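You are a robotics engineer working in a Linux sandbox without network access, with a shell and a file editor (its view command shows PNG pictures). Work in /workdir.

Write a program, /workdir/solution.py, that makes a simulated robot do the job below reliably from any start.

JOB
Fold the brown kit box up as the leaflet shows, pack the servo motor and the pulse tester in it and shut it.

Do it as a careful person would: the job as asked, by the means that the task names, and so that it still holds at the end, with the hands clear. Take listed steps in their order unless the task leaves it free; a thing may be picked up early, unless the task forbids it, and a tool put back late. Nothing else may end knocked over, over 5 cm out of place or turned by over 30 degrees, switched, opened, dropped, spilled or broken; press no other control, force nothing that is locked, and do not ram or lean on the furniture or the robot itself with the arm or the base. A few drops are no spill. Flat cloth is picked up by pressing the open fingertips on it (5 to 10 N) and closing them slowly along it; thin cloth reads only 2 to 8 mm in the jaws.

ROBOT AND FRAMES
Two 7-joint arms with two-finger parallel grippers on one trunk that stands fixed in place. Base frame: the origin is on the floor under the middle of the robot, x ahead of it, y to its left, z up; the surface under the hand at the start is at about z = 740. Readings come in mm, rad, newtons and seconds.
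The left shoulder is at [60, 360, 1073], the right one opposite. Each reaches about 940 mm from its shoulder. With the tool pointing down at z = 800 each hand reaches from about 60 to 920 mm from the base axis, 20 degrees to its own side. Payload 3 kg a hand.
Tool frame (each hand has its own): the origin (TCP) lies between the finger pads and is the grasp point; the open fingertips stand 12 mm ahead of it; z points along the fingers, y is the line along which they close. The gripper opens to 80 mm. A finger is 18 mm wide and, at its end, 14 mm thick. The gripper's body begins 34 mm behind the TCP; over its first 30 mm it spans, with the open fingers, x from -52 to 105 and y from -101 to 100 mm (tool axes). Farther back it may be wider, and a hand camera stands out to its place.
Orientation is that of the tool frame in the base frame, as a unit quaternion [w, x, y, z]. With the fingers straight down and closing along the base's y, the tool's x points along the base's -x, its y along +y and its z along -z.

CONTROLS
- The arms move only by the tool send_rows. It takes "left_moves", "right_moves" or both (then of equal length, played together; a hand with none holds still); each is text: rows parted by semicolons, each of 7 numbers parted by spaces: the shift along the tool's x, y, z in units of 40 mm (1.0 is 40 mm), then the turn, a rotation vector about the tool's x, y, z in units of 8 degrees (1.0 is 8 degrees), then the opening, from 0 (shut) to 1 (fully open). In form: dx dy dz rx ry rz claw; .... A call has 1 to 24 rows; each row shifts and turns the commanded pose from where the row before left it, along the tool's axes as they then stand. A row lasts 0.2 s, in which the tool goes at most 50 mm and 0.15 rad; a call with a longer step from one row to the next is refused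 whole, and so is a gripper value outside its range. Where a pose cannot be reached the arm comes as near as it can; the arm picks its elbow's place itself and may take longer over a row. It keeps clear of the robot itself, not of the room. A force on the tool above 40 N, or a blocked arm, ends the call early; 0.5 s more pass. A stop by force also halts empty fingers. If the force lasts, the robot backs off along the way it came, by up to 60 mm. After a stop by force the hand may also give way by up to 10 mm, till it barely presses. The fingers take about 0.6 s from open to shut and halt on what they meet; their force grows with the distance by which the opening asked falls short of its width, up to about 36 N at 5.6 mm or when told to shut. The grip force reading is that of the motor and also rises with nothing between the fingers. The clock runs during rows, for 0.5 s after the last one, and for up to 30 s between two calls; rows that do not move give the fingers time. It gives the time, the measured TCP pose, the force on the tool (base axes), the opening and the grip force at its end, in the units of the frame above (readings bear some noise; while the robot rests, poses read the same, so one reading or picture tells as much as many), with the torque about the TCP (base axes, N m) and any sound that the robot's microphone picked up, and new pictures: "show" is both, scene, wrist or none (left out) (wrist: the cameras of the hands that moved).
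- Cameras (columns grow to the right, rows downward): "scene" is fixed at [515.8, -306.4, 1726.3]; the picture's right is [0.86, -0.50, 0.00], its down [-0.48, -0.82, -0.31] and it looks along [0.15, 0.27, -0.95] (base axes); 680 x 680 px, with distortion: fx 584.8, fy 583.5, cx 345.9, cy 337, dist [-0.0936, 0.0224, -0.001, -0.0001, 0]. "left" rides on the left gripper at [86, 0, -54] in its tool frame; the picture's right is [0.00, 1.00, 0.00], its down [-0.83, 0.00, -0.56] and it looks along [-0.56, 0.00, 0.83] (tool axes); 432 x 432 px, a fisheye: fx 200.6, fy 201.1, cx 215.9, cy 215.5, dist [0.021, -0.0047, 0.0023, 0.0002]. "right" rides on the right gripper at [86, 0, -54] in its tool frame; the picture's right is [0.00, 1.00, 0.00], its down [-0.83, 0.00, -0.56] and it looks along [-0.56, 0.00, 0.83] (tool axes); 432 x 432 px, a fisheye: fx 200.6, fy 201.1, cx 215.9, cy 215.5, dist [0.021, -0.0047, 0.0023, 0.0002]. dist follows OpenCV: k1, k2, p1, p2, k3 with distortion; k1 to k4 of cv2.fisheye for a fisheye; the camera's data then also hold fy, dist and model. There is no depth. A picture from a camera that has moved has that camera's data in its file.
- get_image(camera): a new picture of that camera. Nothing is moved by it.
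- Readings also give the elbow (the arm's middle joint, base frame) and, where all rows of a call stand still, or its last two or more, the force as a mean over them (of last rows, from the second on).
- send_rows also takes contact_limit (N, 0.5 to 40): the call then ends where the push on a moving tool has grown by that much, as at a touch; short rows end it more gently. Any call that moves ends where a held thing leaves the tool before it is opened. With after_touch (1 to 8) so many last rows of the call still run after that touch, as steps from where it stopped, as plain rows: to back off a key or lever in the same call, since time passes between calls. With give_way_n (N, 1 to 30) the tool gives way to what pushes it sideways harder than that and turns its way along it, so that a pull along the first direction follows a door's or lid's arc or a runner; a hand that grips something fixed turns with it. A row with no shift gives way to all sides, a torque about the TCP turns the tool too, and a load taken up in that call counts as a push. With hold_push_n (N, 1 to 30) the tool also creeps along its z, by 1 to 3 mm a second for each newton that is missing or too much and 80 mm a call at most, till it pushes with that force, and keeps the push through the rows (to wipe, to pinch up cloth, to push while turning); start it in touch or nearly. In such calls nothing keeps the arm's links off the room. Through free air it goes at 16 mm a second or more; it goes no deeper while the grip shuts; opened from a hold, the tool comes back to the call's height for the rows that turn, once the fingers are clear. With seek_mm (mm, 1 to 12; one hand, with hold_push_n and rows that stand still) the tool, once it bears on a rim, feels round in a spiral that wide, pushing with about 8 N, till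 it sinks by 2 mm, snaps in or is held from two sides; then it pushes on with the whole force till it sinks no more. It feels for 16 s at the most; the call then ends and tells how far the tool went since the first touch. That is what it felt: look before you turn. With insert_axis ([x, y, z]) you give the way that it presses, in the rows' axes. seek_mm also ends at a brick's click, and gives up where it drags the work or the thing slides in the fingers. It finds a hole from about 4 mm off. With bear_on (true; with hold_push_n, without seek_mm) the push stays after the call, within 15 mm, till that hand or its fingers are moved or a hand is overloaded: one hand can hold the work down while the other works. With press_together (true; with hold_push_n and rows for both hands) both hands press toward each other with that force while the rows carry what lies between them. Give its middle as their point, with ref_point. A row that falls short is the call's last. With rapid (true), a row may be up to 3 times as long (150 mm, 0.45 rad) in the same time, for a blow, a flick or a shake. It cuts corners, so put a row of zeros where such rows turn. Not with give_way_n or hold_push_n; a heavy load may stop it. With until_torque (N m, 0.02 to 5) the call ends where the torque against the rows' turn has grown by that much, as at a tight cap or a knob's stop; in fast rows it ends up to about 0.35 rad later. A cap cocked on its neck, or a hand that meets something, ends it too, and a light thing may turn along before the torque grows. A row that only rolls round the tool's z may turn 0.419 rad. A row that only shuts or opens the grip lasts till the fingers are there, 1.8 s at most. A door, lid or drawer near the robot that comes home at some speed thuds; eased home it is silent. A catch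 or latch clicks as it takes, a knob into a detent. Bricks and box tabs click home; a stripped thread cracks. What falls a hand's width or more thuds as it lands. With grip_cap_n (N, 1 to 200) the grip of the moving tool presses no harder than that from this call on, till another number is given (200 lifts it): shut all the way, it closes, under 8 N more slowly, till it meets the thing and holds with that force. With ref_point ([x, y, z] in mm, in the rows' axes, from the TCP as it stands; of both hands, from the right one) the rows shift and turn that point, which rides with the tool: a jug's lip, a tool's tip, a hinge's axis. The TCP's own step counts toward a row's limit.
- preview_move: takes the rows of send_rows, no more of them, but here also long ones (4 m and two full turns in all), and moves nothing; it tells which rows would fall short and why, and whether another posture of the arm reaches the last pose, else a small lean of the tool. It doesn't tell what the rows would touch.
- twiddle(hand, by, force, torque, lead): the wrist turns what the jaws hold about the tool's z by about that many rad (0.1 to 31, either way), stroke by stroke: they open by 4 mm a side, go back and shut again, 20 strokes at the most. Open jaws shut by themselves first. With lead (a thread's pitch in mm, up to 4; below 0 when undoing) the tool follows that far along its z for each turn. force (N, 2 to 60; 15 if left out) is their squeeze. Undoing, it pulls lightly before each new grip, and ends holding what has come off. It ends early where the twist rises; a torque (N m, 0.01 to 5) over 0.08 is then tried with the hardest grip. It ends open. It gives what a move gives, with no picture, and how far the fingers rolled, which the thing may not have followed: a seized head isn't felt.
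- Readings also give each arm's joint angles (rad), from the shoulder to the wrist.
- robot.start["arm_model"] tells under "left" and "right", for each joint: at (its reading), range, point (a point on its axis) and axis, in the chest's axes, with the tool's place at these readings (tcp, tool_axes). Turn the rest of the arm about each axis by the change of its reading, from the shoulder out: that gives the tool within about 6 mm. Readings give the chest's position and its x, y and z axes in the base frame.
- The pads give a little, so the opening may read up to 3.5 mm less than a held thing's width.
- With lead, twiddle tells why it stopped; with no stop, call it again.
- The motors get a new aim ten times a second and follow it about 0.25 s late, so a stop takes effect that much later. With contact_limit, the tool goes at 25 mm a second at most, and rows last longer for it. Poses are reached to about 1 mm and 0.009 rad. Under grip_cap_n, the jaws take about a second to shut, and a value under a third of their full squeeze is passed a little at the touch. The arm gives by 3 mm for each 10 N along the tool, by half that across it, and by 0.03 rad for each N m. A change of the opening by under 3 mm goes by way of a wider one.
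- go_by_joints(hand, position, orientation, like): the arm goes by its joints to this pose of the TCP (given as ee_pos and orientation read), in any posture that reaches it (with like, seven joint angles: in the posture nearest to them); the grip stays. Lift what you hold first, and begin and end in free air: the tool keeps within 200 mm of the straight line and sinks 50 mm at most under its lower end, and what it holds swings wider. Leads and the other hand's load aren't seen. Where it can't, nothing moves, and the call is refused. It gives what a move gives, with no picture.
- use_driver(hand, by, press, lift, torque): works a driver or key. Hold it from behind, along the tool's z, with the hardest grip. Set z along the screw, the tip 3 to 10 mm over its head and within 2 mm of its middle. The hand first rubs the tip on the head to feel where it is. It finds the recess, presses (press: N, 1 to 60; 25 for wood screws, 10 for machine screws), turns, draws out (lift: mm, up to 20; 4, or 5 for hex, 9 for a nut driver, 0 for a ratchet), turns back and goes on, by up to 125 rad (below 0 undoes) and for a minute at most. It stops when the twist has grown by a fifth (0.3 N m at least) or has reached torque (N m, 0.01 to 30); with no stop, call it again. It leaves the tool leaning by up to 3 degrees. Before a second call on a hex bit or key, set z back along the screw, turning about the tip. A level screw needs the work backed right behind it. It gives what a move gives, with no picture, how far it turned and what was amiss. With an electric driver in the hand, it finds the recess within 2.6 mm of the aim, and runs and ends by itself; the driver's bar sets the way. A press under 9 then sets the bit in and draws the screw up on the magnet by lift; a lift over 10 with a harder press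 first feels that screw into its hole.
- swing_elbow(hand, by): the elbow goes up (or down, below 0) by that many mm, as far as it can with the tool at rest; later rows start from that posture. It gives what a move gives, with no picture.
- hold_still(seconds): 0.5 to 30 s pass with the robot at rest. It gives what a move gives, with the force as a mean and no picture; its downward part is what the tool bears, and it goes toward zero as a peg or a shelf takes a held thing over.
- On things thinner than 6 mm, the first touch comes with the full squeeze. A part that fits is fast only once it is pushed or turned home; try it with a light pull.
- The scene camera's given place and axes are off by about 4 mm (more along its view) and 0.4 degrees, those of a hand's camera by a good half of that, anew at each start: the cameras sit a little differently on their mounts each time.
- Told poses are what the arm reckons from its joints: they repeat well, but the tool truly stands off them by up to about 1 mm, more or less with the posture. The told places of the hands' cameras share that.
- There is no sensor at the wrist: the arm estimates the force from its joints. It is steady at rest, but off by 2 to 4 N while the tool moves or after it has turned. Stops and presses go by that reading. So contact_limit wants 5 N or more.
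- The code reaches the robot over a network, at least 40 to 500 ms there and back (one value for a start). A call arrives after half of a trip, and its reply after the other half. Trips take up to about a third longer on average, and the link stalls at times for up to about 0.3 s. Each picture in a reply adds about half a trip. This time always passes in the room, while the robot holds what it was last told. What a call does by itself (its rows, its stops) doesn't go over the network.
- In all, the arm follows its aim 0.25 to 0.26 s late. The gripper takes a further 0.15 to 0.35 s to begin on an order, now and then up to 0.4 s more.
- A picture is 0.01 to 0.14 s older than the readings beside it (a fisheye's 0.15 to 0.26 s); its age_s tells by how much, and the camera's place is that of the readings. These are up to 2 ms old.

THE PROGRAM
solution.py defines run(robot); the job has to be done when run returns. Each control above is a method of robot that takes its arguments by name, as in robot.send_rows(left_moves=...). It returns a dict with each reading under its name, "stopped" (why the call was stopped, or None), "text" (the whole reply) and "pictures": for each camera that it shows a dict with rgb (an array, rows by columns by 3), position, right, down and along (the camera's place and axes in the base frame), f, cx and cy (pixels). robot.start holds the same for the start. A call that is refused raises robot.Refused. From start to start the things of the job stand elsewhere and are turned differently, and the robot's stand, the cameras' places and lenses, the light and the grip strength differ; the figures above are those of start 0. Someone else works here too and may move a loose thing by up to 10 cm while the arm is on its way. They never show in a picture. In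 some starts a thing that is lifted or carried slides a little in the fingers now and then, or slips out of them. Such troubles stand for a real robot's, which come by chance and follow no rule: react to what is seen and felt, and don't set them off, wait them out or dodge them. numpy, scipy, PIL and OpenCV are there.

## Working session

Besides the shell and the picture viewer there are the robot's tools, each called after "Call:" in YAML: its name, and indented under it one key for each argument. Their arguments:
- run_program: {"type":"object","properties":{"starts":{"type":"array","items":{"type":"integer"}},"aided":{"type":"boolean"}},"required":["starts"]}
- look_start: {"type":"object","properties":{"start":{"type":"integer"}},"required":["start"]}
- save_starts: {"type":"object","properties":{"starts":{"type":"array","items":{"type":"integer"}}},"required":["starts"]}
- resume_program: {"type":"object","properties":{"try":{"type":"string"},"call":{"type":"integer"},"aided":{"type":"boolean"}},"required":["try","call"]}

Start 0 reads:
time_s: 0.0
left_ee_pos: [541.3, 212.7, 1078.5]
left_orientation: [0.0, 0.0, 1.0, 0.0]
left_wrist_force: [0.0, 0.0, 0.0]
left_torque: [0.0, 0.0, 0.0]
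left_opening: 79.9
left_gripper_force: 0.1
left_joint angles: [0.173, -0.138, 0.12, 2.208, 0.019, 1.07, 0.281]
left_elbow: [96.2, 343.9, 1397.1]
right_ee_pos: [541.6, -271.3, 994.8]
right_orientation: [0.0, 0.001, 1.0, 0.0]
right_wrist_force: [0.0, 0.0, 0.0]
right_torque: [0.0, 0.0, 0.0]
right_opening: 79.9
right_gripper_force: 0.2
right_joint angles: [0.093, -0.073, 0.089, 2.367, 0.009, 0.846, 0.176]
right_elbow: [118.0, -347.0, 1393.9]
chest position: [0.2, -0.1, 1073.1]
chest axes: [[1.0, -0.0004, 0.0], [0.0004, 1.0, 0.0], [0.0, 0.0, 1.0]]
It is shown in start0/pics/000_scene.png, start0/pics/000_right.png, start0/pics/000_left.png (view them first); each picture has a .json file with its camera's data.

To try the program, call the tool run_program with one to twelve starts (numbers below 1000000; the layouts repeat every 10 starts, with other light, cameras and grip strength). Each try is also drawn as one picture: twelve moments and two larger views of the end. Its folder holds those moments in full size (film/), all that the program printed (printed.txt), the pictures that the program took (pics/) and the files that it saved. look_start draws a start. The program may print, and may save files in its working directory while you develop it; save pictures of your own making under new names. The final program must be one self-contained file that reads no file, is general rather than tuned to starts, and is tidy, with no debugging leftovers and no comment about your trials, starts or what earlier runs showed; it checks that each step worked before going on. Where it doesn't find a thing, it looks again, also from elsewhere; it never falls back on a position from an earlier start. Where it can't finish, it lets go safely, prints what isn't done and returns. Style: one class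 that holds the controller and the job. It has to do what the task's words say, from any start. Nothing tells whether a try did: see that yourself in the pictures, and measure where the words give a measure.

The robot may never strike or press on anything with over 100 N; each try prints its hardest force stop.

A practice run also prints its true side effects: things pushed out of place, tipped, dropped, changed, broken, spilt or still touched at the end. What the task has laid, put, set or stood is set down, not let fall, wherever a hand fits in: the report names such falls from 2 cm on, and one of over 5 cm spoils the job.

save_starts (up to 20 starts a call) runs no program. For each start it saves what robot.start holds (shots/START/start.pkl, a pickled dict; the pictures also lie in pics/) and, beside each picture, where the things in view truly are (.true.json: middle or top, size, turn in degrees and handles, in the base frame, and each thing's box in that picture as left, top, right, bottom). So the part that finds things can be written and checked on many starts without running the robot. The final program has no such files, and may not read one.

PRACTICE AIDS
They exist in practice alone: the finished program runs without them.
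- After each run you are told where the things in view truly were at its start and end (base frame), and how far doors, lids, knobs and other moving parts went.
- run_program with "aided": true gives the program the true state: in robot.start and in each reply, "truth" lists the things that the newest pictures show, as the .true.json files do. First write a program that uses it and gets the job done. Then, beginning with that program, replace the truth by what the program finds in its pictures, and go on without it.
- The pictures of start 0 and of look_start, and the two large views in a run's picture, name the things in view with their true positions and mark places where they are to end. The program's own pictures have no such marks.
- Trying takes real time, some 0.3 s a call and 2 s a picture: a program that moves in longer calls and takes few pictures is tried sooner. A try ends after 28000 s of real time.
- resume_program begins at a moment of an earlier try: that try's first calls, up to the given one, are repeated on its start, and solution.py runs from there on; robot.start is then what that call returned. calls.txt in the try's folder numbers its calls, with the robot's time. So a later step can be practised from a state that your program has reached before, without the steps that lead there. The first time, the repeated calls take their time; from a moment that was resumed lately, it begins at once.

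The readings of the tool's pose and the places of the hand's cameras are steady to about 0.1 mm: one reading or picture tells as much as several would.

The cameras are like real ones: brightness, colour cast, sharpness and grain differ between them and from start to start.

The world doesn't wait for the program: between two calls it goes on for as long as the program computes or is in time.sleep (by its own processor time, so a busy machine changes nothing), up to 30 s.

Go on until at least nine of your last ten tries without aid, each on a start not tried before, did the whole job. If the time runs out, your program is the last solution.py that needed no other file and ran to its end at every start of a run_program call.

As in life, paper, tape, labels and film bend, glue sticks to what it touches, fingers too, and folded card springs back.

```bash
cd /workdir; ls -laR . | head -50; cat start0/pics/*.json
```

```text
.:
total 16
drwxr-xr-x  4 agent agent 4096 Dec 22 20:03 .
drwxr-xr-x 22 root  root  4096 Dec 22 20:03 ..
drwxr-xr-x  2 agent agent 4096 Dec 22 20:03 pics
drwxr-xr-x  3 agent agent 4096 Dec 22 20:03 start0

./pics:
total 8
drwxr-xr-x 2 agent agent 4096 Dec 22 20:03 .
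drwxr-xr-x 4 agent agent 4096 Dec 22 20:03 ..

./start0:
total 12
drwxr-xr-x 3 agent agent 4096 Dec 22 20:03 .
drwxr-xr-x 4 agent agent 4096 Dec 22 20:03 ..
drwxr-xr-x 2 agent agent 4096 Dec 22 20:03 pics

./start0/pics:
total 1300
drwxr-xr-x 2 agent agent   4096 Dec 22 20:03 .
drwxr-xr-x 3 agent agent   4096 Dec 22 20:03 ..
-rw-r--r-- 1 agent agent    267 Jan  1  1970 000_left.json
-rw-r--r-- 1 agent agent 296901 Jan  1  1970 000_left.png
-rw-r--r-- 1 agent agent    269 Jan  1  1970 000_right.json
-rw-r--r-- 1 agent agent 260061 Jan  1  1970 000_right.png
-rw-r--r-- 1 agent agent    274 Jan  1  1970 000_scene.json
-rw-r--r-- 1 agent agent 745900 Jan  1  1970 000_scene.png
{"position": [455.1, 212.9, 1133.6], "right": [0.0002, 1.0, -0.0019], "down": [0.827, 0.0008, 0.5623], "along": [0.5623, -0.0017, -0.827], "f": 200.6, "cx": 215.9, "cy": 215.5, "fy": 201.1, "dist": [0.021, -0.0047, 0.0023, 0.0002], "model": "fisheye", "age_s": 0.235}{"position": [455.9, -271.0, 1049.0], "right": [0.0005, 1.0, -0.001], "down": [0.8267, 0.0001, 0.5625], "along": [0.5625, -0.0011, -0.8267], "f": 200.6, "cx": 215.9, "cy": 215.5, "fy": 201.1, "dist": [0.021, -0.0047, 0.0023, 0.0002], "model": "fisheye", "age_s": 0.224}{"position": [515.8, -306.4, 1726.3], "right": [0.8635, -0.5044, 0.0], "down": [-0.48, -0.8218, -0.3071], "along": [0.1549, 0.2652, -0.9517], "f": 584.8, "cx": 345.9, "cy": 337.0, "fy": 583.5, "dist": [-0.0936, 0.0224, -0.001, -0.0001, 0], "model": "radial", "age_s": 0.106}
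```

View /workdir/start0/pics/000_scene.png

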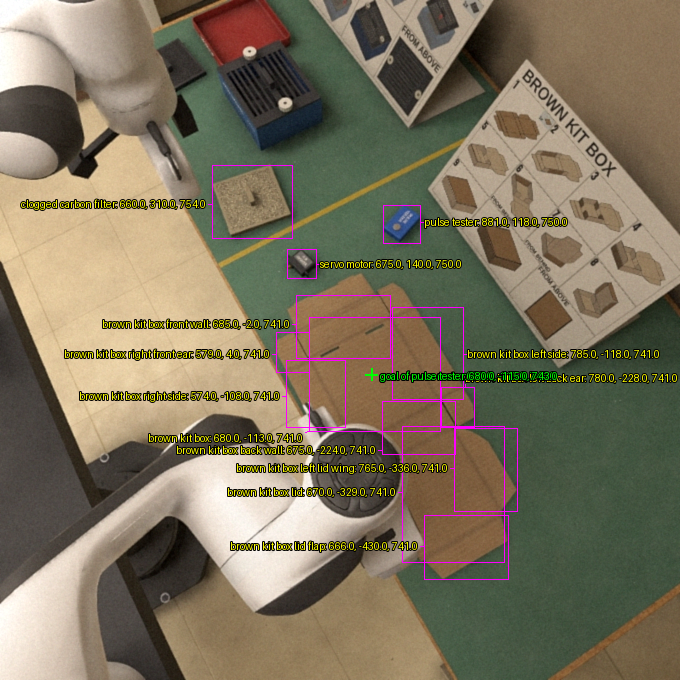

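View /workdir/start0/pics/000_right.png

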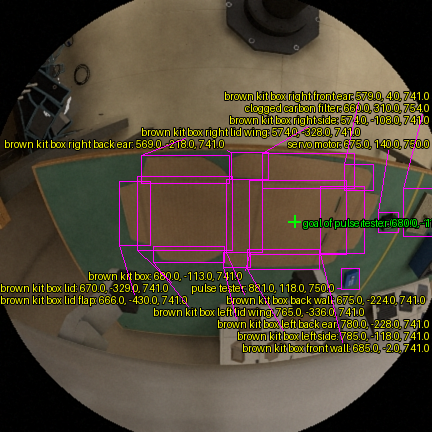

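View /workdir/start0/pics/000_left.png

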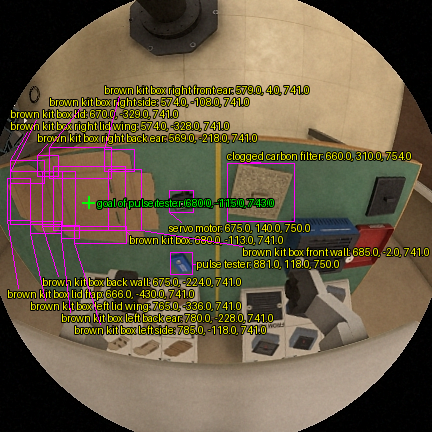

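Call:
save_starts:
  starts: [0,1,2,3,4,5,6,7,8,9,10,11,12,13,14,15,16,17,18,19]

```text
shots/0: start.pkl, pics/000_scene.true.json, pics/000_right.true.json, pics/000_left.true.json
shots/1: start.pkl, pics/000_scene.true.json, pics/000_right.true.json, pics/000_left.true.json
shots/2: start.pkl, pics/000_scene.true.json, pics/000_right.true.json, pics/000_left.true.json
shots/3: start.pkl, pics/000_scene.true.json, pics/000_right.true.json, pics/000_left.true.json
shots/4: start.pkl, pics/000_scene.true.json, pics/000_right.true.json, pics/000_left.true.json
shots/5: start.pkl, pics/000_scene.true.json, pics/000_right.true.json, pics/000_left.true.json
shots/6: start.pkl, pics/000_scene.true.json, pics/000_right.true.json, pics/000_left.true.json
shots/7: start.pkl, pics/000_scene.true.json, pics/000_right.true.json, pics/000_left.true.json
shots/8: start.pkl, pics/000_scene.true.json, pics/000_right.true.json, pics/000_left.true.json
shots/9: start.pkl, pics/000_scene.true.json, pics/000_right.true.json, pics/000_left.true.json
shots/10: start.pkl, pics/000_scene.true.json, pics/000_right.true.json, pics/000_left.true.json
shots/11: start.pkl, pics/000_scene.true.json, pics/000_right.true.json, pics/000_left.true.json
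shots/12: start.pkl, pics/000_scene.true.json, pics/000_right.true.json, pics/000_left.true.json
shots/13: start.pkl, pics/000_scene.true.json, pics/000_right.true.json, pics/000_left.true.json
shots/14: start.pkl, pics/000_scene.true.json, pics/000_right.true.json, pics/000_left.true.json
shots/15: start.pkl, pics/000_scene.true.json, pics/000_right.true.json, pics/000_left.true.json
shots/16: start.pkl, pics/000_scene.true.json, pics/000_right.true.json, pics/000_left.true.json
shots/17: start.pkl, pics/000_scene.true.json, pics/000_right.true.json, pics/000_left.true.json
shots/18: start.pkl, pics/000_scene.true.json, pics/000_right.true.json, pics/000_left.true.json
shots/19: start.pkl, pics/000_scene.true.json, pics/000_right.true.json, pics/000_left.true.json
```

```bash
cd /workdir; nproc; free -g; python3 -V; python3 -c "import cv2, scipy, numpy; print(cv2.__version__, scipy.__version__, numpy.__version__)"; pip list 2>/dev/null
```

```text
2
               total        used        free      shared  buff/cache   available
Mem:               3           0           3           0           0           3
Swap:              0           0           0
Python 3.13.15
4.12.0 1.16.1 2.3.5
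```

```bash
cd /workdir; ls -R shots/0; cat shots/0/pics/000_scene.true.json; echo; python3 -c "
import pickle
d=pickle.load(open('shots/0/start.pkl','rb'))
for k,v in d.items():
    if k=='pictures':
        for c,p in v.items(): print(c,{a:(b if a!='rgb' else b.shape) for a,b in p.items()})
    else: print(k,':',v)
"
```

```text
shots/0:
pics
start.pkl

shots/0/pics:
000_left.json
000_left.png
000_left.true.json
000_right.json
000_right.png
000_right.true.json
000_scene.json
000_scene.png
000_scene.true.json
{"time_s": 0.0, "things": [{"name": "brown kit box", "centre": [680.0, -113.0, 741.0], "size": [163.0, 173.0, 3.0], "yaw": 177.0, "tilt": 0, "foot_top_z": [740.0, 743.0], "box": [309, 317, 440, 431]}, {"name": "servo motor", "centre": [675.0, 140.0, 750.0], "size": [54.0, 42.0, 20.0], "yaw": 103.0, "tilt": 0, "foot_top_z": [740.0, 760.0], "box": [287, 249, 316, 278]}, {"name": "brown kit box inside", "top": [680.0, -115.0, 743.0], "size": [136.0, 136.0], "yaw": 177.0}, {"name": "pulse tester", "centre": [881.0, 118.0, 750.0], "size": [64.0, 40.0, 21.0], "yaw": -160.0, "tilt": 0, "foot_top_z": [740.0, 761.0], "box": [383, 205, 420, 243]}, {"name": "brown kit box right back ear", "centre": [569.0, -218.0, 741.0], "handles": [[573.0, -239.0, 741.0]], "moves": "turns", "axis": [-1.0, 0.04, 0.0], "pivot": [570.0, -191.0, 741.0], "now": 0.0, "shut_open": [90.0, 0.0]}, {"name": "brown kit box right lid wing", "centre": [574.0, -328.0, 741.0], "handles": [[561.0, -338.0, 741.0]], "moves": "turns", "axis": [0.04, 1.0, 0.0], "pivot": [593.0, -326.0, 741.0], "now": 0.0, "shut_open": [90.0, 0.0]}, {"name": "brown kit box lid", "centre": [670.0, -329.0, 741.0], "moves": "turns", "axis": [-1.0, 0.04, 0.0], "pivot": [674.0, -247.0, 741.0], "now": 0.0, "shut_open": [90.0, 0.0],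 "box": [402, 426, 504, 562]}, {"name": "brown kit box back wall", "centre": [675.0, -224.0, 741.0], "moves": "turns", "axis": [-1.0, 0.04, 0.0], "pivot": [676.0, -199.0, 741.0], "now": -0.0, "shut_open": [90.0, 0.0], "box": [382, 401, 455, 454]}, {"name": "brown kit box right side", "centre": [574.0, -108.0, 741.0], "moves": "turns", "axis": [0.04, 1.0, 0.0], "pivot": [598.0, -109.0, 741.0], "now": 0.0, "shut_open": [90.0, 0.0], "box": [286, 360, 345, 427]}, {"name": "brown kit box lid flap", "centre": [666.0, -430.0, 741.0], "handles": [[665.0, -442.0, 741.0]], "moves": "turns", "axis": [-1.0, 0.04, 0.0], "pivot": [666.0, -410.0, 741.0], "now": 0.0, "shut_open": [90.0, 0.0], "box": [424, 515, 508, 579]}, {"name": "brown kit box left lid wing", "centre": [765.0, -336.0, 741.0], "handles": [[778.0, -348.0, 741.0]], "moves": "turns", "axis": [-0.04, -1.0, 0.0], "pivot": [747.0, -332.0, 741.0], "now": 0.0, "shut_open": [90.0, 0.0], "box": [454, 428, 517, 511]}, {"name": "brown kit box left back ear", "centre": [780.0, -228.0, 741.0], "handles": [[770.0, -248.0, 741.0]], "moves": "turns", "axis": [-1.0, 0.04, 0.0], "pivot": [782.0, -201.0, 741.0], "now": 0.0, "shut_open": [90.0, 0.0], "box": [441, 387, 474, 427]}, {"name": "clogged carbon filter", "centre": [660.0, 310.0, 754.0], "size": [120.0, 120.0, 29.0], "yaw": -99.0, "tilt": 0, "foot_top_z": [740.0, 769.0], "box": [212, 165, 292, 238]}, {"name": "brown kit box right front ear", "centre": [579.0, 4.0, 741.0], "handles": [[584.0, 27.0, 741.0]], "moves": "turns", "axis": [1.0, -0.04, 0.0], "pivot": [577.0, -25.0, 741.0], "now": -0.0, "shut_open": [90.0, 0.0], "box": [276, 332, 309, 372]}, {"name": "brown kit box left side", "centre": [785.0, -118.0, 741.0], "moves": "turns", "axis": [-0.04, -1.0, 0.0], "pivot": [761.0, -116.0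, 741.0], "now": 0.0, "shut_open": [90.0, 0.0], "box": [392, 307, 463, 399]}, {"name": "brown kit box front wall", "centre": [685.0, -2.0, 741.0], "moves": "turns", "axis": [1.0, -0.04, 0.0], "pivot": [683.0, -26.0, 741.0], "now": -0.0, "shut_open": [90.0, 0.0], "box": [296, 295, 390, 358]}]}
stopped : None
text : time_s: 0.0
left_ee_pos: [541.3, 212.7, 1078.5]
left_orientation: [0.0, 0.0, 1.0, 0.0]
left_wrist_force: [0.0, 0.0, 0.0]
left_torque: [0.0, 0.0, 0.0]
left_opening: 79.9
left_gripper_force: 0.1
left_joint angles: [0.173, -0.138, 0.12, 2.208, 0.019, 1.07, 0.281]
left_elbow: [96.2, 343.9, 1397.1]
right_ee_pos: [541.6, -271.3, 994.8]
right_orientation: [0.0, 0.001, 1.0, 0.0]
right_wrist_force: [0.0, 0.0, 0.0]
right_torque: [0.0, 0.0, 0.0]
right_opening: 79.9
right_gripper_force: 0.2
right_joint angles: [0.093, -0.073, 0.089, 2.367, 0.009, 0.846, 0.176]
right_elbow: [118.0, -347.0, 1393.9]
chest position: [0.2, -0.1, 1073.1]
chest axes: [[1.0, -0.0004, 0.0], [0.0004, 1.0, 0.0], [0.0, 0.0, 1.0]]
time_s : 0.0
left_ee_pos : [541.3, 212.7, 1078.5]
left_orientation : [0.0, 0.0, 1.0, 0.0]
left_wrist_force : [0.0, 0.0, 0.0]
left_torque : [0.0, 0.0, 0.0]
left_opening : 79.9
left_gripper_force : 0.1
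left_joint angles : [0.173, -0.138, 0.12, 2.208, 0.019, 1.07, 0.281]
left_elbow : [96.2, 343.9, 1397.1]
right_ee_pos : [541.6, -271.3, 994.8]
right_orientation : [0.0, 0.001, 1.0, 0.0]
right_wrist_force : [0.0, 0.0, 0.0]
right_torque : [0.0, 0.0, 0.0]
right_opening : 79.9
right_gripper_force : 0.2
right_joint angles : [0.093, -0.073, 0.089, 2.367, 0.009, 0.846, 0.176]
right_elbow : [118.0, -347.0, 1393.9]
chest position : [0.2, -0.1, 1073.1]
chest axes : [[1.0, -0.0004, 0.0], [0.0004, 1.0, 0.0], [0.0, 0.0, 1.0]]
scene {'position': array([ 515.8, -306.4, 1726.3]), 'right': array([ 0.8635, -0.5044,  0.    ]), 'down': array([-0.48  , -0.8218, -0.3071]), 'along': array([ 0.1549,  0.2652, -0.9517]), 'f': 584.8, 'cx': 345.9, 'cy': 337.0, 'fy': 583.5, 'dist': array([-0.0936,  0.0224, -0.001 , -0.0001,  0.    ]), 'model': 'radial', 'age_s': 0.106, 'rgb': (680, 680, 3)}
right {'position': array([ 455.9, -271. , 1049. ]), 'right': array([ 5.e-04,  1.e+00, -1.e-03]), 'down': array([8.267e-01, 1.000e-04, 5.625e-01]), 'along': array([ 0.5625, -0.0011, -0.8267]), 'f': 200.6, 'cx': 215.9, 'cy': 215.5, 'fy': 201.1, 'dist': array([ 0.021 , -0.0047,  0.0023,  0.0002]), 'model': 'fisheye', 'age_s': 0.224, 'rgb': (432, 432, 3)}
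left {'position': array([ 455.1,  212.9, 1133.6]), 'right': array([ 2.0e-04,  1.0e+00, -1.9e-03]), 'down': array([8.270e-01, 8.000e-04, 5.623e-01]), 'along': array([ 0.5623, -0.0017, -0.827 ]), 'f': 200.6, 'cx': 215.9, 'cy': 215.5, 'fy': 201.1, 'dist': array([ 0.021 , -0.0047,  0.0023,  0.0002]), 'model': 'fisheye', 'age_s': 0.235, 'rgb': (432, 432, 3)}
arm_model : {'left': {'at': [0.17191, -0.13806, 0.12043, 2.20802, 0.0192, 1.07058, 0.28187], 'range': [[-2.86234, 2.86234], [-1.72788, 1.72788], [-2.86234, 2.86234], [0.10472, 3.03687], [-2.86234, 2.86234], [-0.57596, 3.12414], [-3.64774, 2.07694]], 'point': [[60.0, 360.0, 0.0], [60.0, 360.0, 0.0], [17.1, 367.4, 313.0], [95.4, 343.8, 324.3], [456.6, 237.4, 212.5], [456.6, 237.4, 212.5], [541.1, 212.9, 105.6]], 'axis': [[0.0, 0.0, -1.0], [0.1711, 0.9852, 0.0], [0.1356, -0.0236, -0.9905], [0.2872, 0.9577, 0.0165], [-0.8428, 0.2444, 0.4795], [0.2784, 0.9605, -0.0003], [-0.0001, 0.0004, 1.0]], 'slides': [False, False, False, False, False, False, False], 'tcp': [541.1, 212.9, 5.6], 'tool_axes': [[-1.0, 0.0002, -0.0001], [0.0002, 1.0, -0.0004], [0.0001, -0.0004, -1.0]]}, 'right': {'at': [0.0932, -0.07278, 0.08866, 2.36719, 0.0089, 0.84648, 0.17645], 'range': [[-2.86234, 2.86234], [-1.72788, 1.72788], [-2.86234, 2.86234], [0.10472, 3.03687], [-2.86234, 2.86234], [-0.57596, 3.12414], [-3.64774, 2.07694]], 'point': [[60.0, -360.0, 0.0], [60.0, -360.0, 0.0], [37.1, -362.1, 315.2], [118.0, -347.2, 321.1], [455.0, -286.6, 128.7], [455.0, -286.6, 128.7], [541.7, -271.2, 21.7]], 'axis': [[0.0, 0.0, 1.0], [-0.0931, 0.9957, 0.0], [-0.0725, -0.0068, 0.9973], [-0.1807, 0.9835, -0.0064], [0.7378, 0.1312, -0.6622], [-0.1749, 0.9846, 0.0002], [0.0005, 0.0003, -1.0]], 'slides': [False, False, False, False, False, False, False], 'tcp': [541.7,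 -271.1, -78.3], 'tool_axes': [[-1.0, 0.0006, -0.0005], [0.0006, 1.0, 0.0003], [0.0005, 0.0003, -1.0]]}}
```

View /workdir/shots/0/pics/000_scene.png

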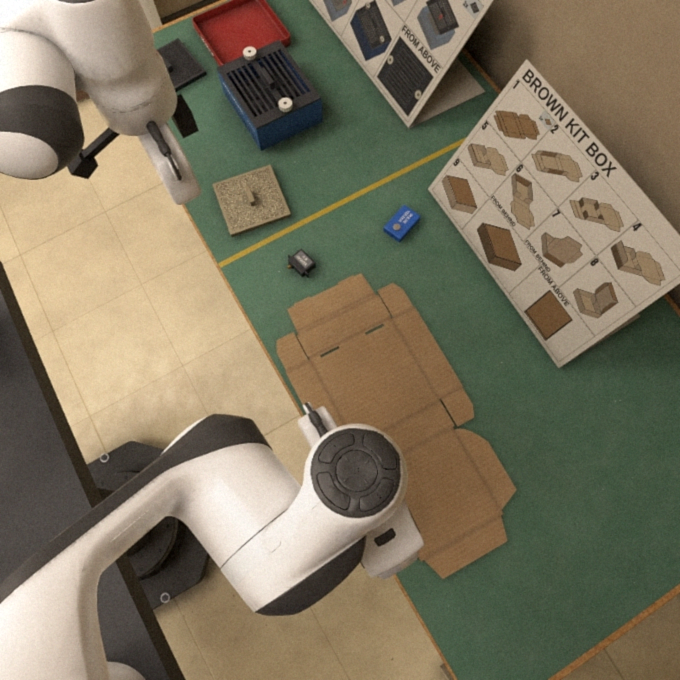

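```bash
cd /workdir; mkdir -p v; python3 -c "
import cv2, numpy as np, json
ims=[cv2.resize(cv2.imread(f'shots/{i}/pics/000_scene.png'),(510,510),interpolation=cv2.INTER_AREA) for i in range(1,10)]
for i,im in enumerate(ims): cv2.putText(im,str(i+1),(5,25),0,1,(0,0,255),2)
cv2.imwrite('v/all.png',np.vstack([np.hstack(ims[i*3:i*3+3]) for i in range(3)]))
for i in range(20):
    T={}
    for c in ['left','right','scene']:
        for t in json.load(open(f'shots/{i}/pics/000_{c}.true.json'))['things']: T[t['name']]=t
    print(i,[(n,t['centre'],t['size'],t['yaw']) for n,t in T.items() if 'size' in t and 'centre' in t])
"
```

```text
0 [('brown kit box', [680.0, -113.0, 741.0], [163.0, 173.0, 3.0], 177.0), ('servo motor', [675.0, 140.0, 750.0], [54.0, 42.0, 20.0], 103.0), ('pulse tester', [881.0, 118.0, 750.0], [64.0, 40.0, 21.0], -160.0), ('clogged carbon filter', [660.0, 310.0, 754.0], [120.0, 120.0, 29.0], -99.0)]
1 [('brown kit box', [742.0, -58.0, 741.0], [163.0, 173.0, 3.0], -178.0), ('servo motor', [632.0, 201.0, 750.0], [54.0, 42.0, 20.0], 151.0), ('pulse tester', [740.0, 195.0, 750.0], [64.0, 40.0, 21.0], -61.0), ('clogged carbon filter', [660.0, 360.0, 754.0], [120.0, 120.0, 29.0], -99.0), ('white knob nut', [800.0, 465.0, 823.0], [25.0, 25.0, 15.0], -90.0)]
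2 [('brown kit box', [663.0, -180.0, 741.0], [163.0, 173.0, 3.0], 175.0), ('servo motor', [893.0, -98.0, 750.0], [54.0, 42.0, 20.0], 45.0), ('pulse tester', [853.0, 10.0, 750.0], [64.0, 40.0, 21.0], 151.0), ('clogged carbon filter', [660.0, 160.0, 754.0], [120.0, 120.0, 29.0], -99.0)]
3 [('brown kit box', [671.0, 14.0, 741.0], [163.0, 173.0, 3.0], -167.0), ('servo motor', [756.0, 218.0, 750.0], [54.0, 42.0, 20.0], -95.0), ('pulse tester', [882.0, 136.0, 750.0], [64.0, 40.0, 21.0], -103.0), ('clogged carbon filter', [660.0, 410.0, 754.0], [120.0, 120.0, 29.0], -99.0)]
4 [('brown kit box', [750.0, -248.0, 741.0], [163.0, 173.0, 3.0], -177.0), ('servo motor', [620.0, 98.0, 750.0], [54.0, 42.0, 20.0], -50.0), ('pulse tester', [769.0, 0.0, 750.0], [64.0, 40.0, 21.0], -99.0), ('clogged carbon filter', [660.0, 260.0, 754.0], [120.0, 120.0, 29.0], -99.0), ('white knob nut', [800.0, 365.0, 823.0], [25.0, 25.0, 15.0], -90.0)]
5 [('brown kit box', [709.0, -165.0, 741.0], [163.0, 173.0, 3.0], -174.0), ('servo motor', [801.0, 134.0, 750.0], [54.0, 42.0, 20.0], 85.0), ('pulse tester', [710.0, 130.0, 750.0], [64.0, 40.0, 21.0], -145.0), ('clogged carbon filter', [710.0, 310.0, 754.0], [120.0, 120.0, 29.0], -99.0), ('white knob nut', [850.0, 415.0, 823.0], [25.0, 25.0, 15.0], -90.0)]
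6 [('brown kit box', [738.0, -176.0, 741.0], [163.0, 173.0, 3.0], 173.0), ('servo motor', [603.0, 4.0, 750.0], [54.0, 42.0, 20.0], -48.0), ('pulse tester', [651.0, 122.0, 750.0], [64.0, 40.0, 21.0], 85.0), ('clogged carbon filter', [660.0, 310.0, 754.0], [120.0, 120.0, 29.0], -99.0), ('white knob nut', [800.0, 415.0, 823.0], [25.0, 25.0, 15.0], -90.0), ('absorber grille', [800.0, 490.0, 822.0], [174.0, 142.0, 24.0], -90.0)]
7 [('brown kit box', [712.0, 0.0, 741.0], [163.0, 173.0, 3.0], -164.0), ('servo motor', [734.0, 214.0, 750.0], [54.0, 42.0, 20.0], 170.0), ('pulse tester', [828.0, 304.0, 750.0], [64.0, 40.0, 21.0], 115.0), ('clogged carbon filter', [660.0, 410.0, 754.0], [120.0, 120.0, 29.0], -99.0), ('white knob nut', [800.0, 515.0, 823.0], [25.0, 25.0, 15.0], -90.0)]
8 [('brown kit box', [666.0, -11.0, 741.0], [163.0, 173.0, 3.0], -178.0), ('servo motor', [846.0, 310.0, 750.0], [54.0, 42.0, 20.0], 101.0), ('pulse tester', [815.0, 200.0, 750.0], [64.0, 40.0, 21.0], -75.0), ('clogged carbon filter', [660.0, 410.0, 754.0], [120.0, 120.0, 29.0], -99.0), ('white knob nut', [800.0, 515.0, 823.0], [25.0, 25.0, 15.0], -90.0), ('absorber grille', [800.0, 590.0, 822.0], [174.0, 142.0, 24.0], -90.0)]
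9 [('brown kit box', [713.0, -223.0, 741.0], [163.0, 173.0, 3.0], -167.0), ('servo motor', [676.0, 27.0, 750.0], [54.0, 42.0, 20.0], -173.0), ('pulse tester', [802.0, 64.0, 750.0], [64.0, 40.0, 21.0], 172.0), ('clogged carbon filter', [660.0, 260.0, 754.0], [120.0, 120.0, 29.0], -99.0), ('white knob nut', [800.0, 365.0, 823.0], [25.0, 25.0, 15.0], -90.0)]
10 [('brown kit box', [680.0, -113.0, 741.0], [163.0, 173.0, 3.0], 177.0), ('servo motor', [675.0, 140.0, 750.0], [54.0, 42.0, 20.0], 103.0), ('pulse tester', [881.0, 118.0, 750.0], [64.0, 40.0, 21.0], -160.0), ('clogged carbon filter', [660.0, 310.0, 754.0], [120.0, 120.0, 29.0], -99.0)]
11 [('brown kit box', [742.0, -58.0, 741.0], [163.0, 173.0, 3.0], -178.0), ('servo motor', [632.0, 201.0, 750.0], [54.0, 42.0, 20.0], 151.0), ('pulse tester', [740.0, 195.0, 750.0], [64.0, 40.0, 21.0], -61.0), ('clogged carbon filter', [660.0, 360.0, 754.0], [120.0, 120.0, 29.0], -99.0)]
12 [('brown kit box', [663.0, -180.0, 741.0], [163.0, 173.0, 3.0], 175.0), ('servo motor', [893.0, -98.0, 750.0], [54.0, 42.0, 20.0], 45.0), ('pulse tester', [853.0, 10.0, 750.0], [64.0, 40.0, 21.0], 151.0), ('clogged carbon filter', [660.0, 160.0, 754.0], [120.0, 120.0, 29.0], -99.0), ('white knob nut', [800.0, 265.0, 823.0], [25.0, 25.0, 15.0], -90.0), ('absorber grille', [800.0, 340.0, 822.0], [174.0, 142.0, 24.0], -90.0)]
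13 [('brown kit box', [671.0, 14.0, 741.0], [163.0, 173.0, 3.0], -167.0), ('servo motor', [756.0, 218.0, 750.0], [54.0, 42.0, 20.0], -95.0), ('pulse tester', [882.0, 136.0, 750.0], [64.0, 40.0, 21.0], -103.0), ('clogged carbon filter', [660.0, 410.0, 754.0], [120.0, 120.0, 29.0], -99.0)]
14 [('brown kit box', [750.0, -248.0, 741.0], [163.0, 173.0, 3.0], -177.0), ('servo motor', [620.0, 98.0, 750.0], [54.0, 42.0, 20.0], -50.0), ('pulse tester', [769.0, 0.0, 750.0], [64.0, 40.0, 21.0], -99.0), ('clogged carbon filter', [660.0, 260.0, 754.0], [120.0, 120.0, 29.0], -99.0), ('white knob nut', [800.0, 365.0, 823.0], [25.0, 25.0, 15.0], -90.0)]
15 [('brown kit box', [709.0, -165.0, 741.0], [163.0, 173.0, 3.0], -174.0), ('servo motor', [801.0, 134.0, 750.0], [54.0, 42.0, 20.0], 85.0), ('pulse tester', [710.0, 130.0, 750.0], [64.0, 40.0, 21.0], -145.0), ('clogged carbon filter', [710.0, 310.0, 754.0], [120.0, 120.0, 29.0], -99.0), ('white knob nut', [850.0, 415.0, 823.0], [25.0, 25.0, 15.0], -90.0)]
16 [('brown kit box', [738.0, -176.0, 741.0], [163.0, 173.0, 3.0], 173.0), ('servo motor', [603.0, 4.0, 750.0], [54.0, 42.0, 20.0], -48.0), ('pulse tester', [651.0, 122.0, 750.0], [64.0, 40.0, 21.0], 85.0), ('clogged carbon filter', [660.0, 310.0, 754.0], [120.0, 120.0, 29.0], -99.0)]
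17 [('brown kit box', [712.0, 0.0, 741.0], [163.0, 173.0, 3.0], -164.0), ('servo motor', [734.0, 214.0, 750.0], [54.0, 42.0, 20.0], 170.0), ('pulse tester', [828.0, 304.0, 750.0], [64.0, 40.0, 21.0], 115.0)]
18 [('brown kit box', [666.0, -11.0, 741.0], [163.0, 173.0, 3.0], -178.0), ('servo motor', [846.0, 310.0, 750.0], [54.0, 42.0, 20.0], 101.0), ('pulse tester', [815.0, 200.0, 750.0], [64.0, 40.0, 21.0], -75.0)]
19 [('brown kit box', [713.0, -223.0, 741.0], [163.0, 173.0, 3.0], -167.0), ('servo motor', [676.0, 27.0, 750.0], [54.0, 42.0, 20.0], -173.0), ('pulse tester', [802.0, 64.0, 750.0], [64.0, 40.0, 21.0], 172.0), ('clogged carbon filter', [660.0, 260.0, 754.0], [120.0, 120.0, 29.0], -99.0), ('white knob nut', [800.0, 365.0, 823.0], [25.0, 25.0, 15.0], -90.0)]
```

View /workdir/v/all.png

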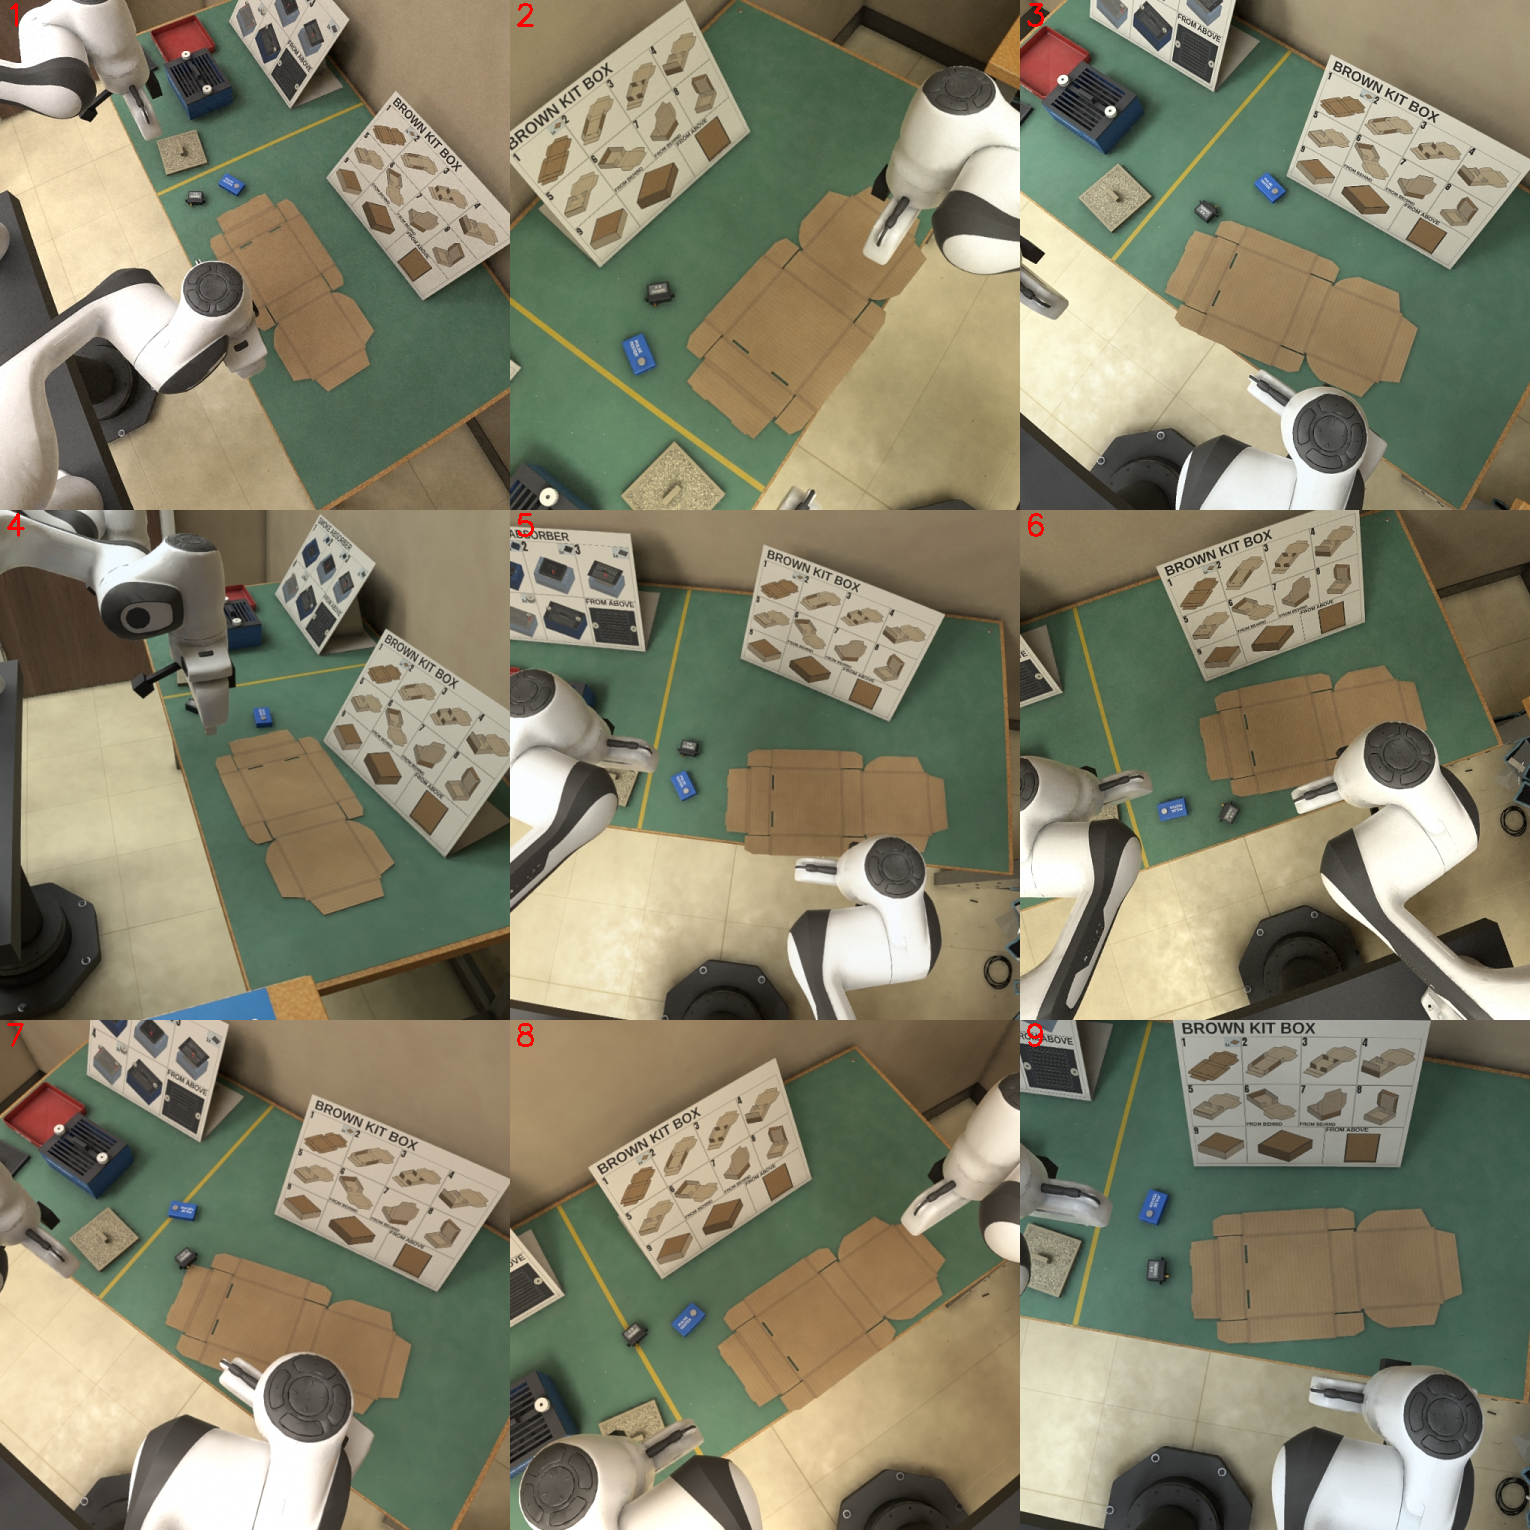

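```bash
cd /workdir; python3 -c "
import cv2, numpy as np, json
im=cv2.imread('shots/2/pics/000_scene.png')
src=np.float32([[-50,222],[231,0],[321,175],[120,357]])
M=cv2.getPerspectiveTransform(src,np.float32([[0,0],[1400,0],[1400,1000],[0,1000]]))
cv2.imwrite('v/leaf2.png',cv2.warpPerspective(im,M,(1400,1000),flags=cv2.INTER_CUBIC))
im=cv2.imread('shots/9/pics/000_scene.png')
cv2.imwrite('v/leaf9.png',cv2.resize(im[0:200,200:560],None,fx=4,fy=4,interpolation=cv2.INTER_CUBIC))
for i in range(10):
    T={}
    for c in ['left','right','scene']:
        for t in json.load(open(f'shots/{i}/pics/000_{c}.true.json'))['things']: T[t['name']]=t
    print(i,list(T))
    import pickle
    d=pickle.load(open(f'shots/{i}/start.pkl','rb'))
    print(d['left_ee_pos'],d['right_ee_pos'],d['chest position'],d['chest axes'],d['pictures']['scene']['position'],d['pictures']['scene']['f'],d['pictures']['left']['f'])
"
```

```text
0 ['brown kit box', 'servo motor', 'brown kit box inside', 'pulse tester', 'brown kit box right back ear', 'brown kit box right lid wing', 'brown kit box lid', 'brown kit box back wall', 'brown kit box right side', 'brown kit box lid flap', 'brown kit box left lid wing', 'brown kit box left back ear', 'clogged carbon filter', 'brown kit box right front ear', 'brown kit box left side', 'brown kit box front wall']
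[541.3, 212.7, 1078.5] [541.6, -271.3, 994.8] [0.2, -0.1, 1073.1] [[1.0, -0.0004, 0.0], [0.0004, 1.0, 0.0], [0.0, 0.0, 1.0]] [ 515.8 -306.4 1726.3] 584.8 200.6
1 ['brown kit box', 'servo motor', 'brown kit box inside', 'pulse tester', 'brown kit box right back ear', 'brown kit box right lid wing', 'brown kit box right side', 'brown kit box back wall', 'brown kit box lid', 'clogged carbon filter', 'brown kit box right front ear', 'brown kit box lid flap', 'white knob nut', 'brown kit box inner wall', 'brown kit box left back ear', 'brown kit box left lid wing']
[588.9, 268.3, 1058.3] [558.1, -192.0, 994.4] [-0.1, -0.2, 1073.1] [[1.0, -0.0004, 0.0], [0.0004, 1.0, 0.0], [0.0, 0.0, 1.0]] [ 548.2 -315.2 1723.4] 529.7 200.6
2 ['brown kit box', 'servo motor', 'brown kit box inside', 'pulse tester', 'brown kit box right lid wing', 'brown kit box right back ear', 'brown kit box lid', 'brown kit box back wall', 'brown kit box lid flap', 'brown kit box right side', 'brown kit box left lid wing', 'brown kit box left back ear', 'brown kit box left side', 'clogged carbon filter', 'brown kit box right front ear', 'brown kit box front wall']
[497.6, 155.9, 1072.7] [580.9, -339.2, 1003.8] [0.0, -0.1, 1072.9] [[1.0, 0.0, 0.0], [0.0, 1.0, 0.0], [0.0, 0.0, 1.0]] [ 519.    88.2 1730.4] 757.2 200.6
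3 ['brown kit box', 'servo motor', 'brown kit box inside', 'pulse tester', 'brown kit box right lid wing', 'brown kit box right back ear', 'brown kit box right side', 'brown kit box lid', 'brown kit box back wall', 'brown kit box right front ear', 'brown kit box inner wall', 'brown kit box lid flap', 'brown kit box wall top', 'clogged carbon filter', 'brown kit box front wall', 'brown kit box left lid wing']
[431.2, 288.9, 1003.4] [519.8, -200.6, 1003.2] [0.1, 0.1, 1072.9] [[1.0, -0.0004, 0.0], [0.0004, 1.0, 0.0], [0.0, 0.0, 1.0]] [ 516.8 -145.1 1749.2] 644.1 200.6
4 ['brown kit box', 'servo motor', 'brown kit box inside', 'pulse tester', 'clogged carbon filter', 'brown kit box right back ear', 'brown kit box right side', 'brown kit box right lid wing', 'brown kit box back wall', 'brown kit box lid', 'brown kit box right front ear', 'white knob nut', 'brown kit box inner wall', 'brown kit box front wall', 'brown kit box lid flap', 'brown kit box left back ear']
[513.1, 157.1, 1012.5] [561.2, -360.2, 1067.4] [-0.0, -0.1, 1073.0] [[1.0, 0.0, 0.0], [0.0, 1.0, 0.0], [0.0, 0.0, 1.0]] [  425.2 -1154.   1648.2] 796.1 200.6
5 ['brown kit box', 'servo motor', 'brown kit box inside', 'pulse tester', 'brown kit box right back ear', 'brown kit box right side', 'brown kit box right lid wing', 'brown kit box right front ear', 'brown kit box back wall', 'clogged carbon filter', 'brown kit box lid', 'brown kit box front wall', 'white knob nut', 'brown kit box inner wall', 'brown kit box wall top', 'brown kit box left back ear']
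[667.0, 201.8, 1050.5] [527.6, -242.1, 995.1] [-0.0, -0.0, 1073.0] [[1.0, -0.0004, 0.0], [0.0004, 1.0, 0.0], [0.0, 0.0, 1.0]] [ 480.  -106.8 1787.2] 595.2 200.6
6 ['brown kit box', 'servo motor', 'brown kit box inside', 'pulse tester', 'clogged carbon filter', 'white knob nut', 'brown kit box right back ear', 'brown kit box inner wall', 'brown kit box right side', 'brown kit box right front ear', 'brown kit box wall top', 'brown kit box right lid wing', 'brown kit box front wall', 'brown kit box back wall', 'absorber grille', 'brown kit box lid']
[673.6, 183.9, 978.7] [556.6, -229.7, 1049.3] [-0.0, -0.0, 1073.0] [[1.0, -0.0004, 0.0], [0.0004, 1.0, 0.0], [0.0, 0.0, 1.0]] [ 524.2  -95.2 1749.2] 581.3 200.6
7 ['brown kit box', 'servo motor', 'brown kit box inside', 'pulse tester', 'clogged carbon filter', 'brown kit box inner wall', 'brown kit box right back ear', 'brown kit box wall top', 'brown kit box right lid wing', 'brown kit box right front ear', 'white knob nut', 'brown kit box right side', 'brown kit box front wall', 'brown kit box back wall', 'brown kit box lid', 'brown kit box left front ear']
[537.9, 330.8, 1004.2] [550.6, -174.9, 1074.4] [0.2, 0.1, 1073.0] [[1.0, -0.0004, 0.0], [0.0004, 1.0, 0.0], [0.0, 0.0, 1.0]] [ 503.2 -170.3 1715.6] 609.8 200.6
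8 ['brown kit box', 'servo motor', 'brown kit box inside', 'pulse tester', 'clogged carbon filter', 'brown kit box lid', 'brown kit box right lid wing', 'brown kit box lid flap', 'brown kit box left lid wing', 'brown kit box back wall', 'white knob nut', 'brown kit box right back ear', 'brown kit box left back ear', 'brown kit box inner wall', 'absorber grille', 'brown kit box wall top']
[579.8, 366.5, 1031.8] [654.4, -242.2, 1046.7] [0.0, -0.2, 1072.9] [[1.0, -0.0004, 0.0], [0.0004, 1.0, 0.0], [0.0, 0.0, 1.0]] [ 513.   205.1 1740.7] 641.5 200.6
9 ['brown kit box', 'servo motor', 'brown kit box inside', 'pulse tester', 'brown kit box right back ear', 'brown kit box right side', 'brown kit box right lid wing', 'clogged carbon filter', 'brown kit box back wall', 'brown kit box inner wall', 'white knob nut', 'brown kit box right front ear', 'brown kit box lid', 'brown kit box wall top', 'brown kit box left front ear', 'brown kit box front wall']
[686.3, 112.8, 1054.4] [512.0, -379.3, 1010.8] [0.1, 0.0, 1073.2] [[1.0, 0.0, 0.0], [0.0, 1.0, 0.0], [0.0, 0.0, 1.0]] [ 533.1 -239.6 1732.8] 692.9 200.6
```

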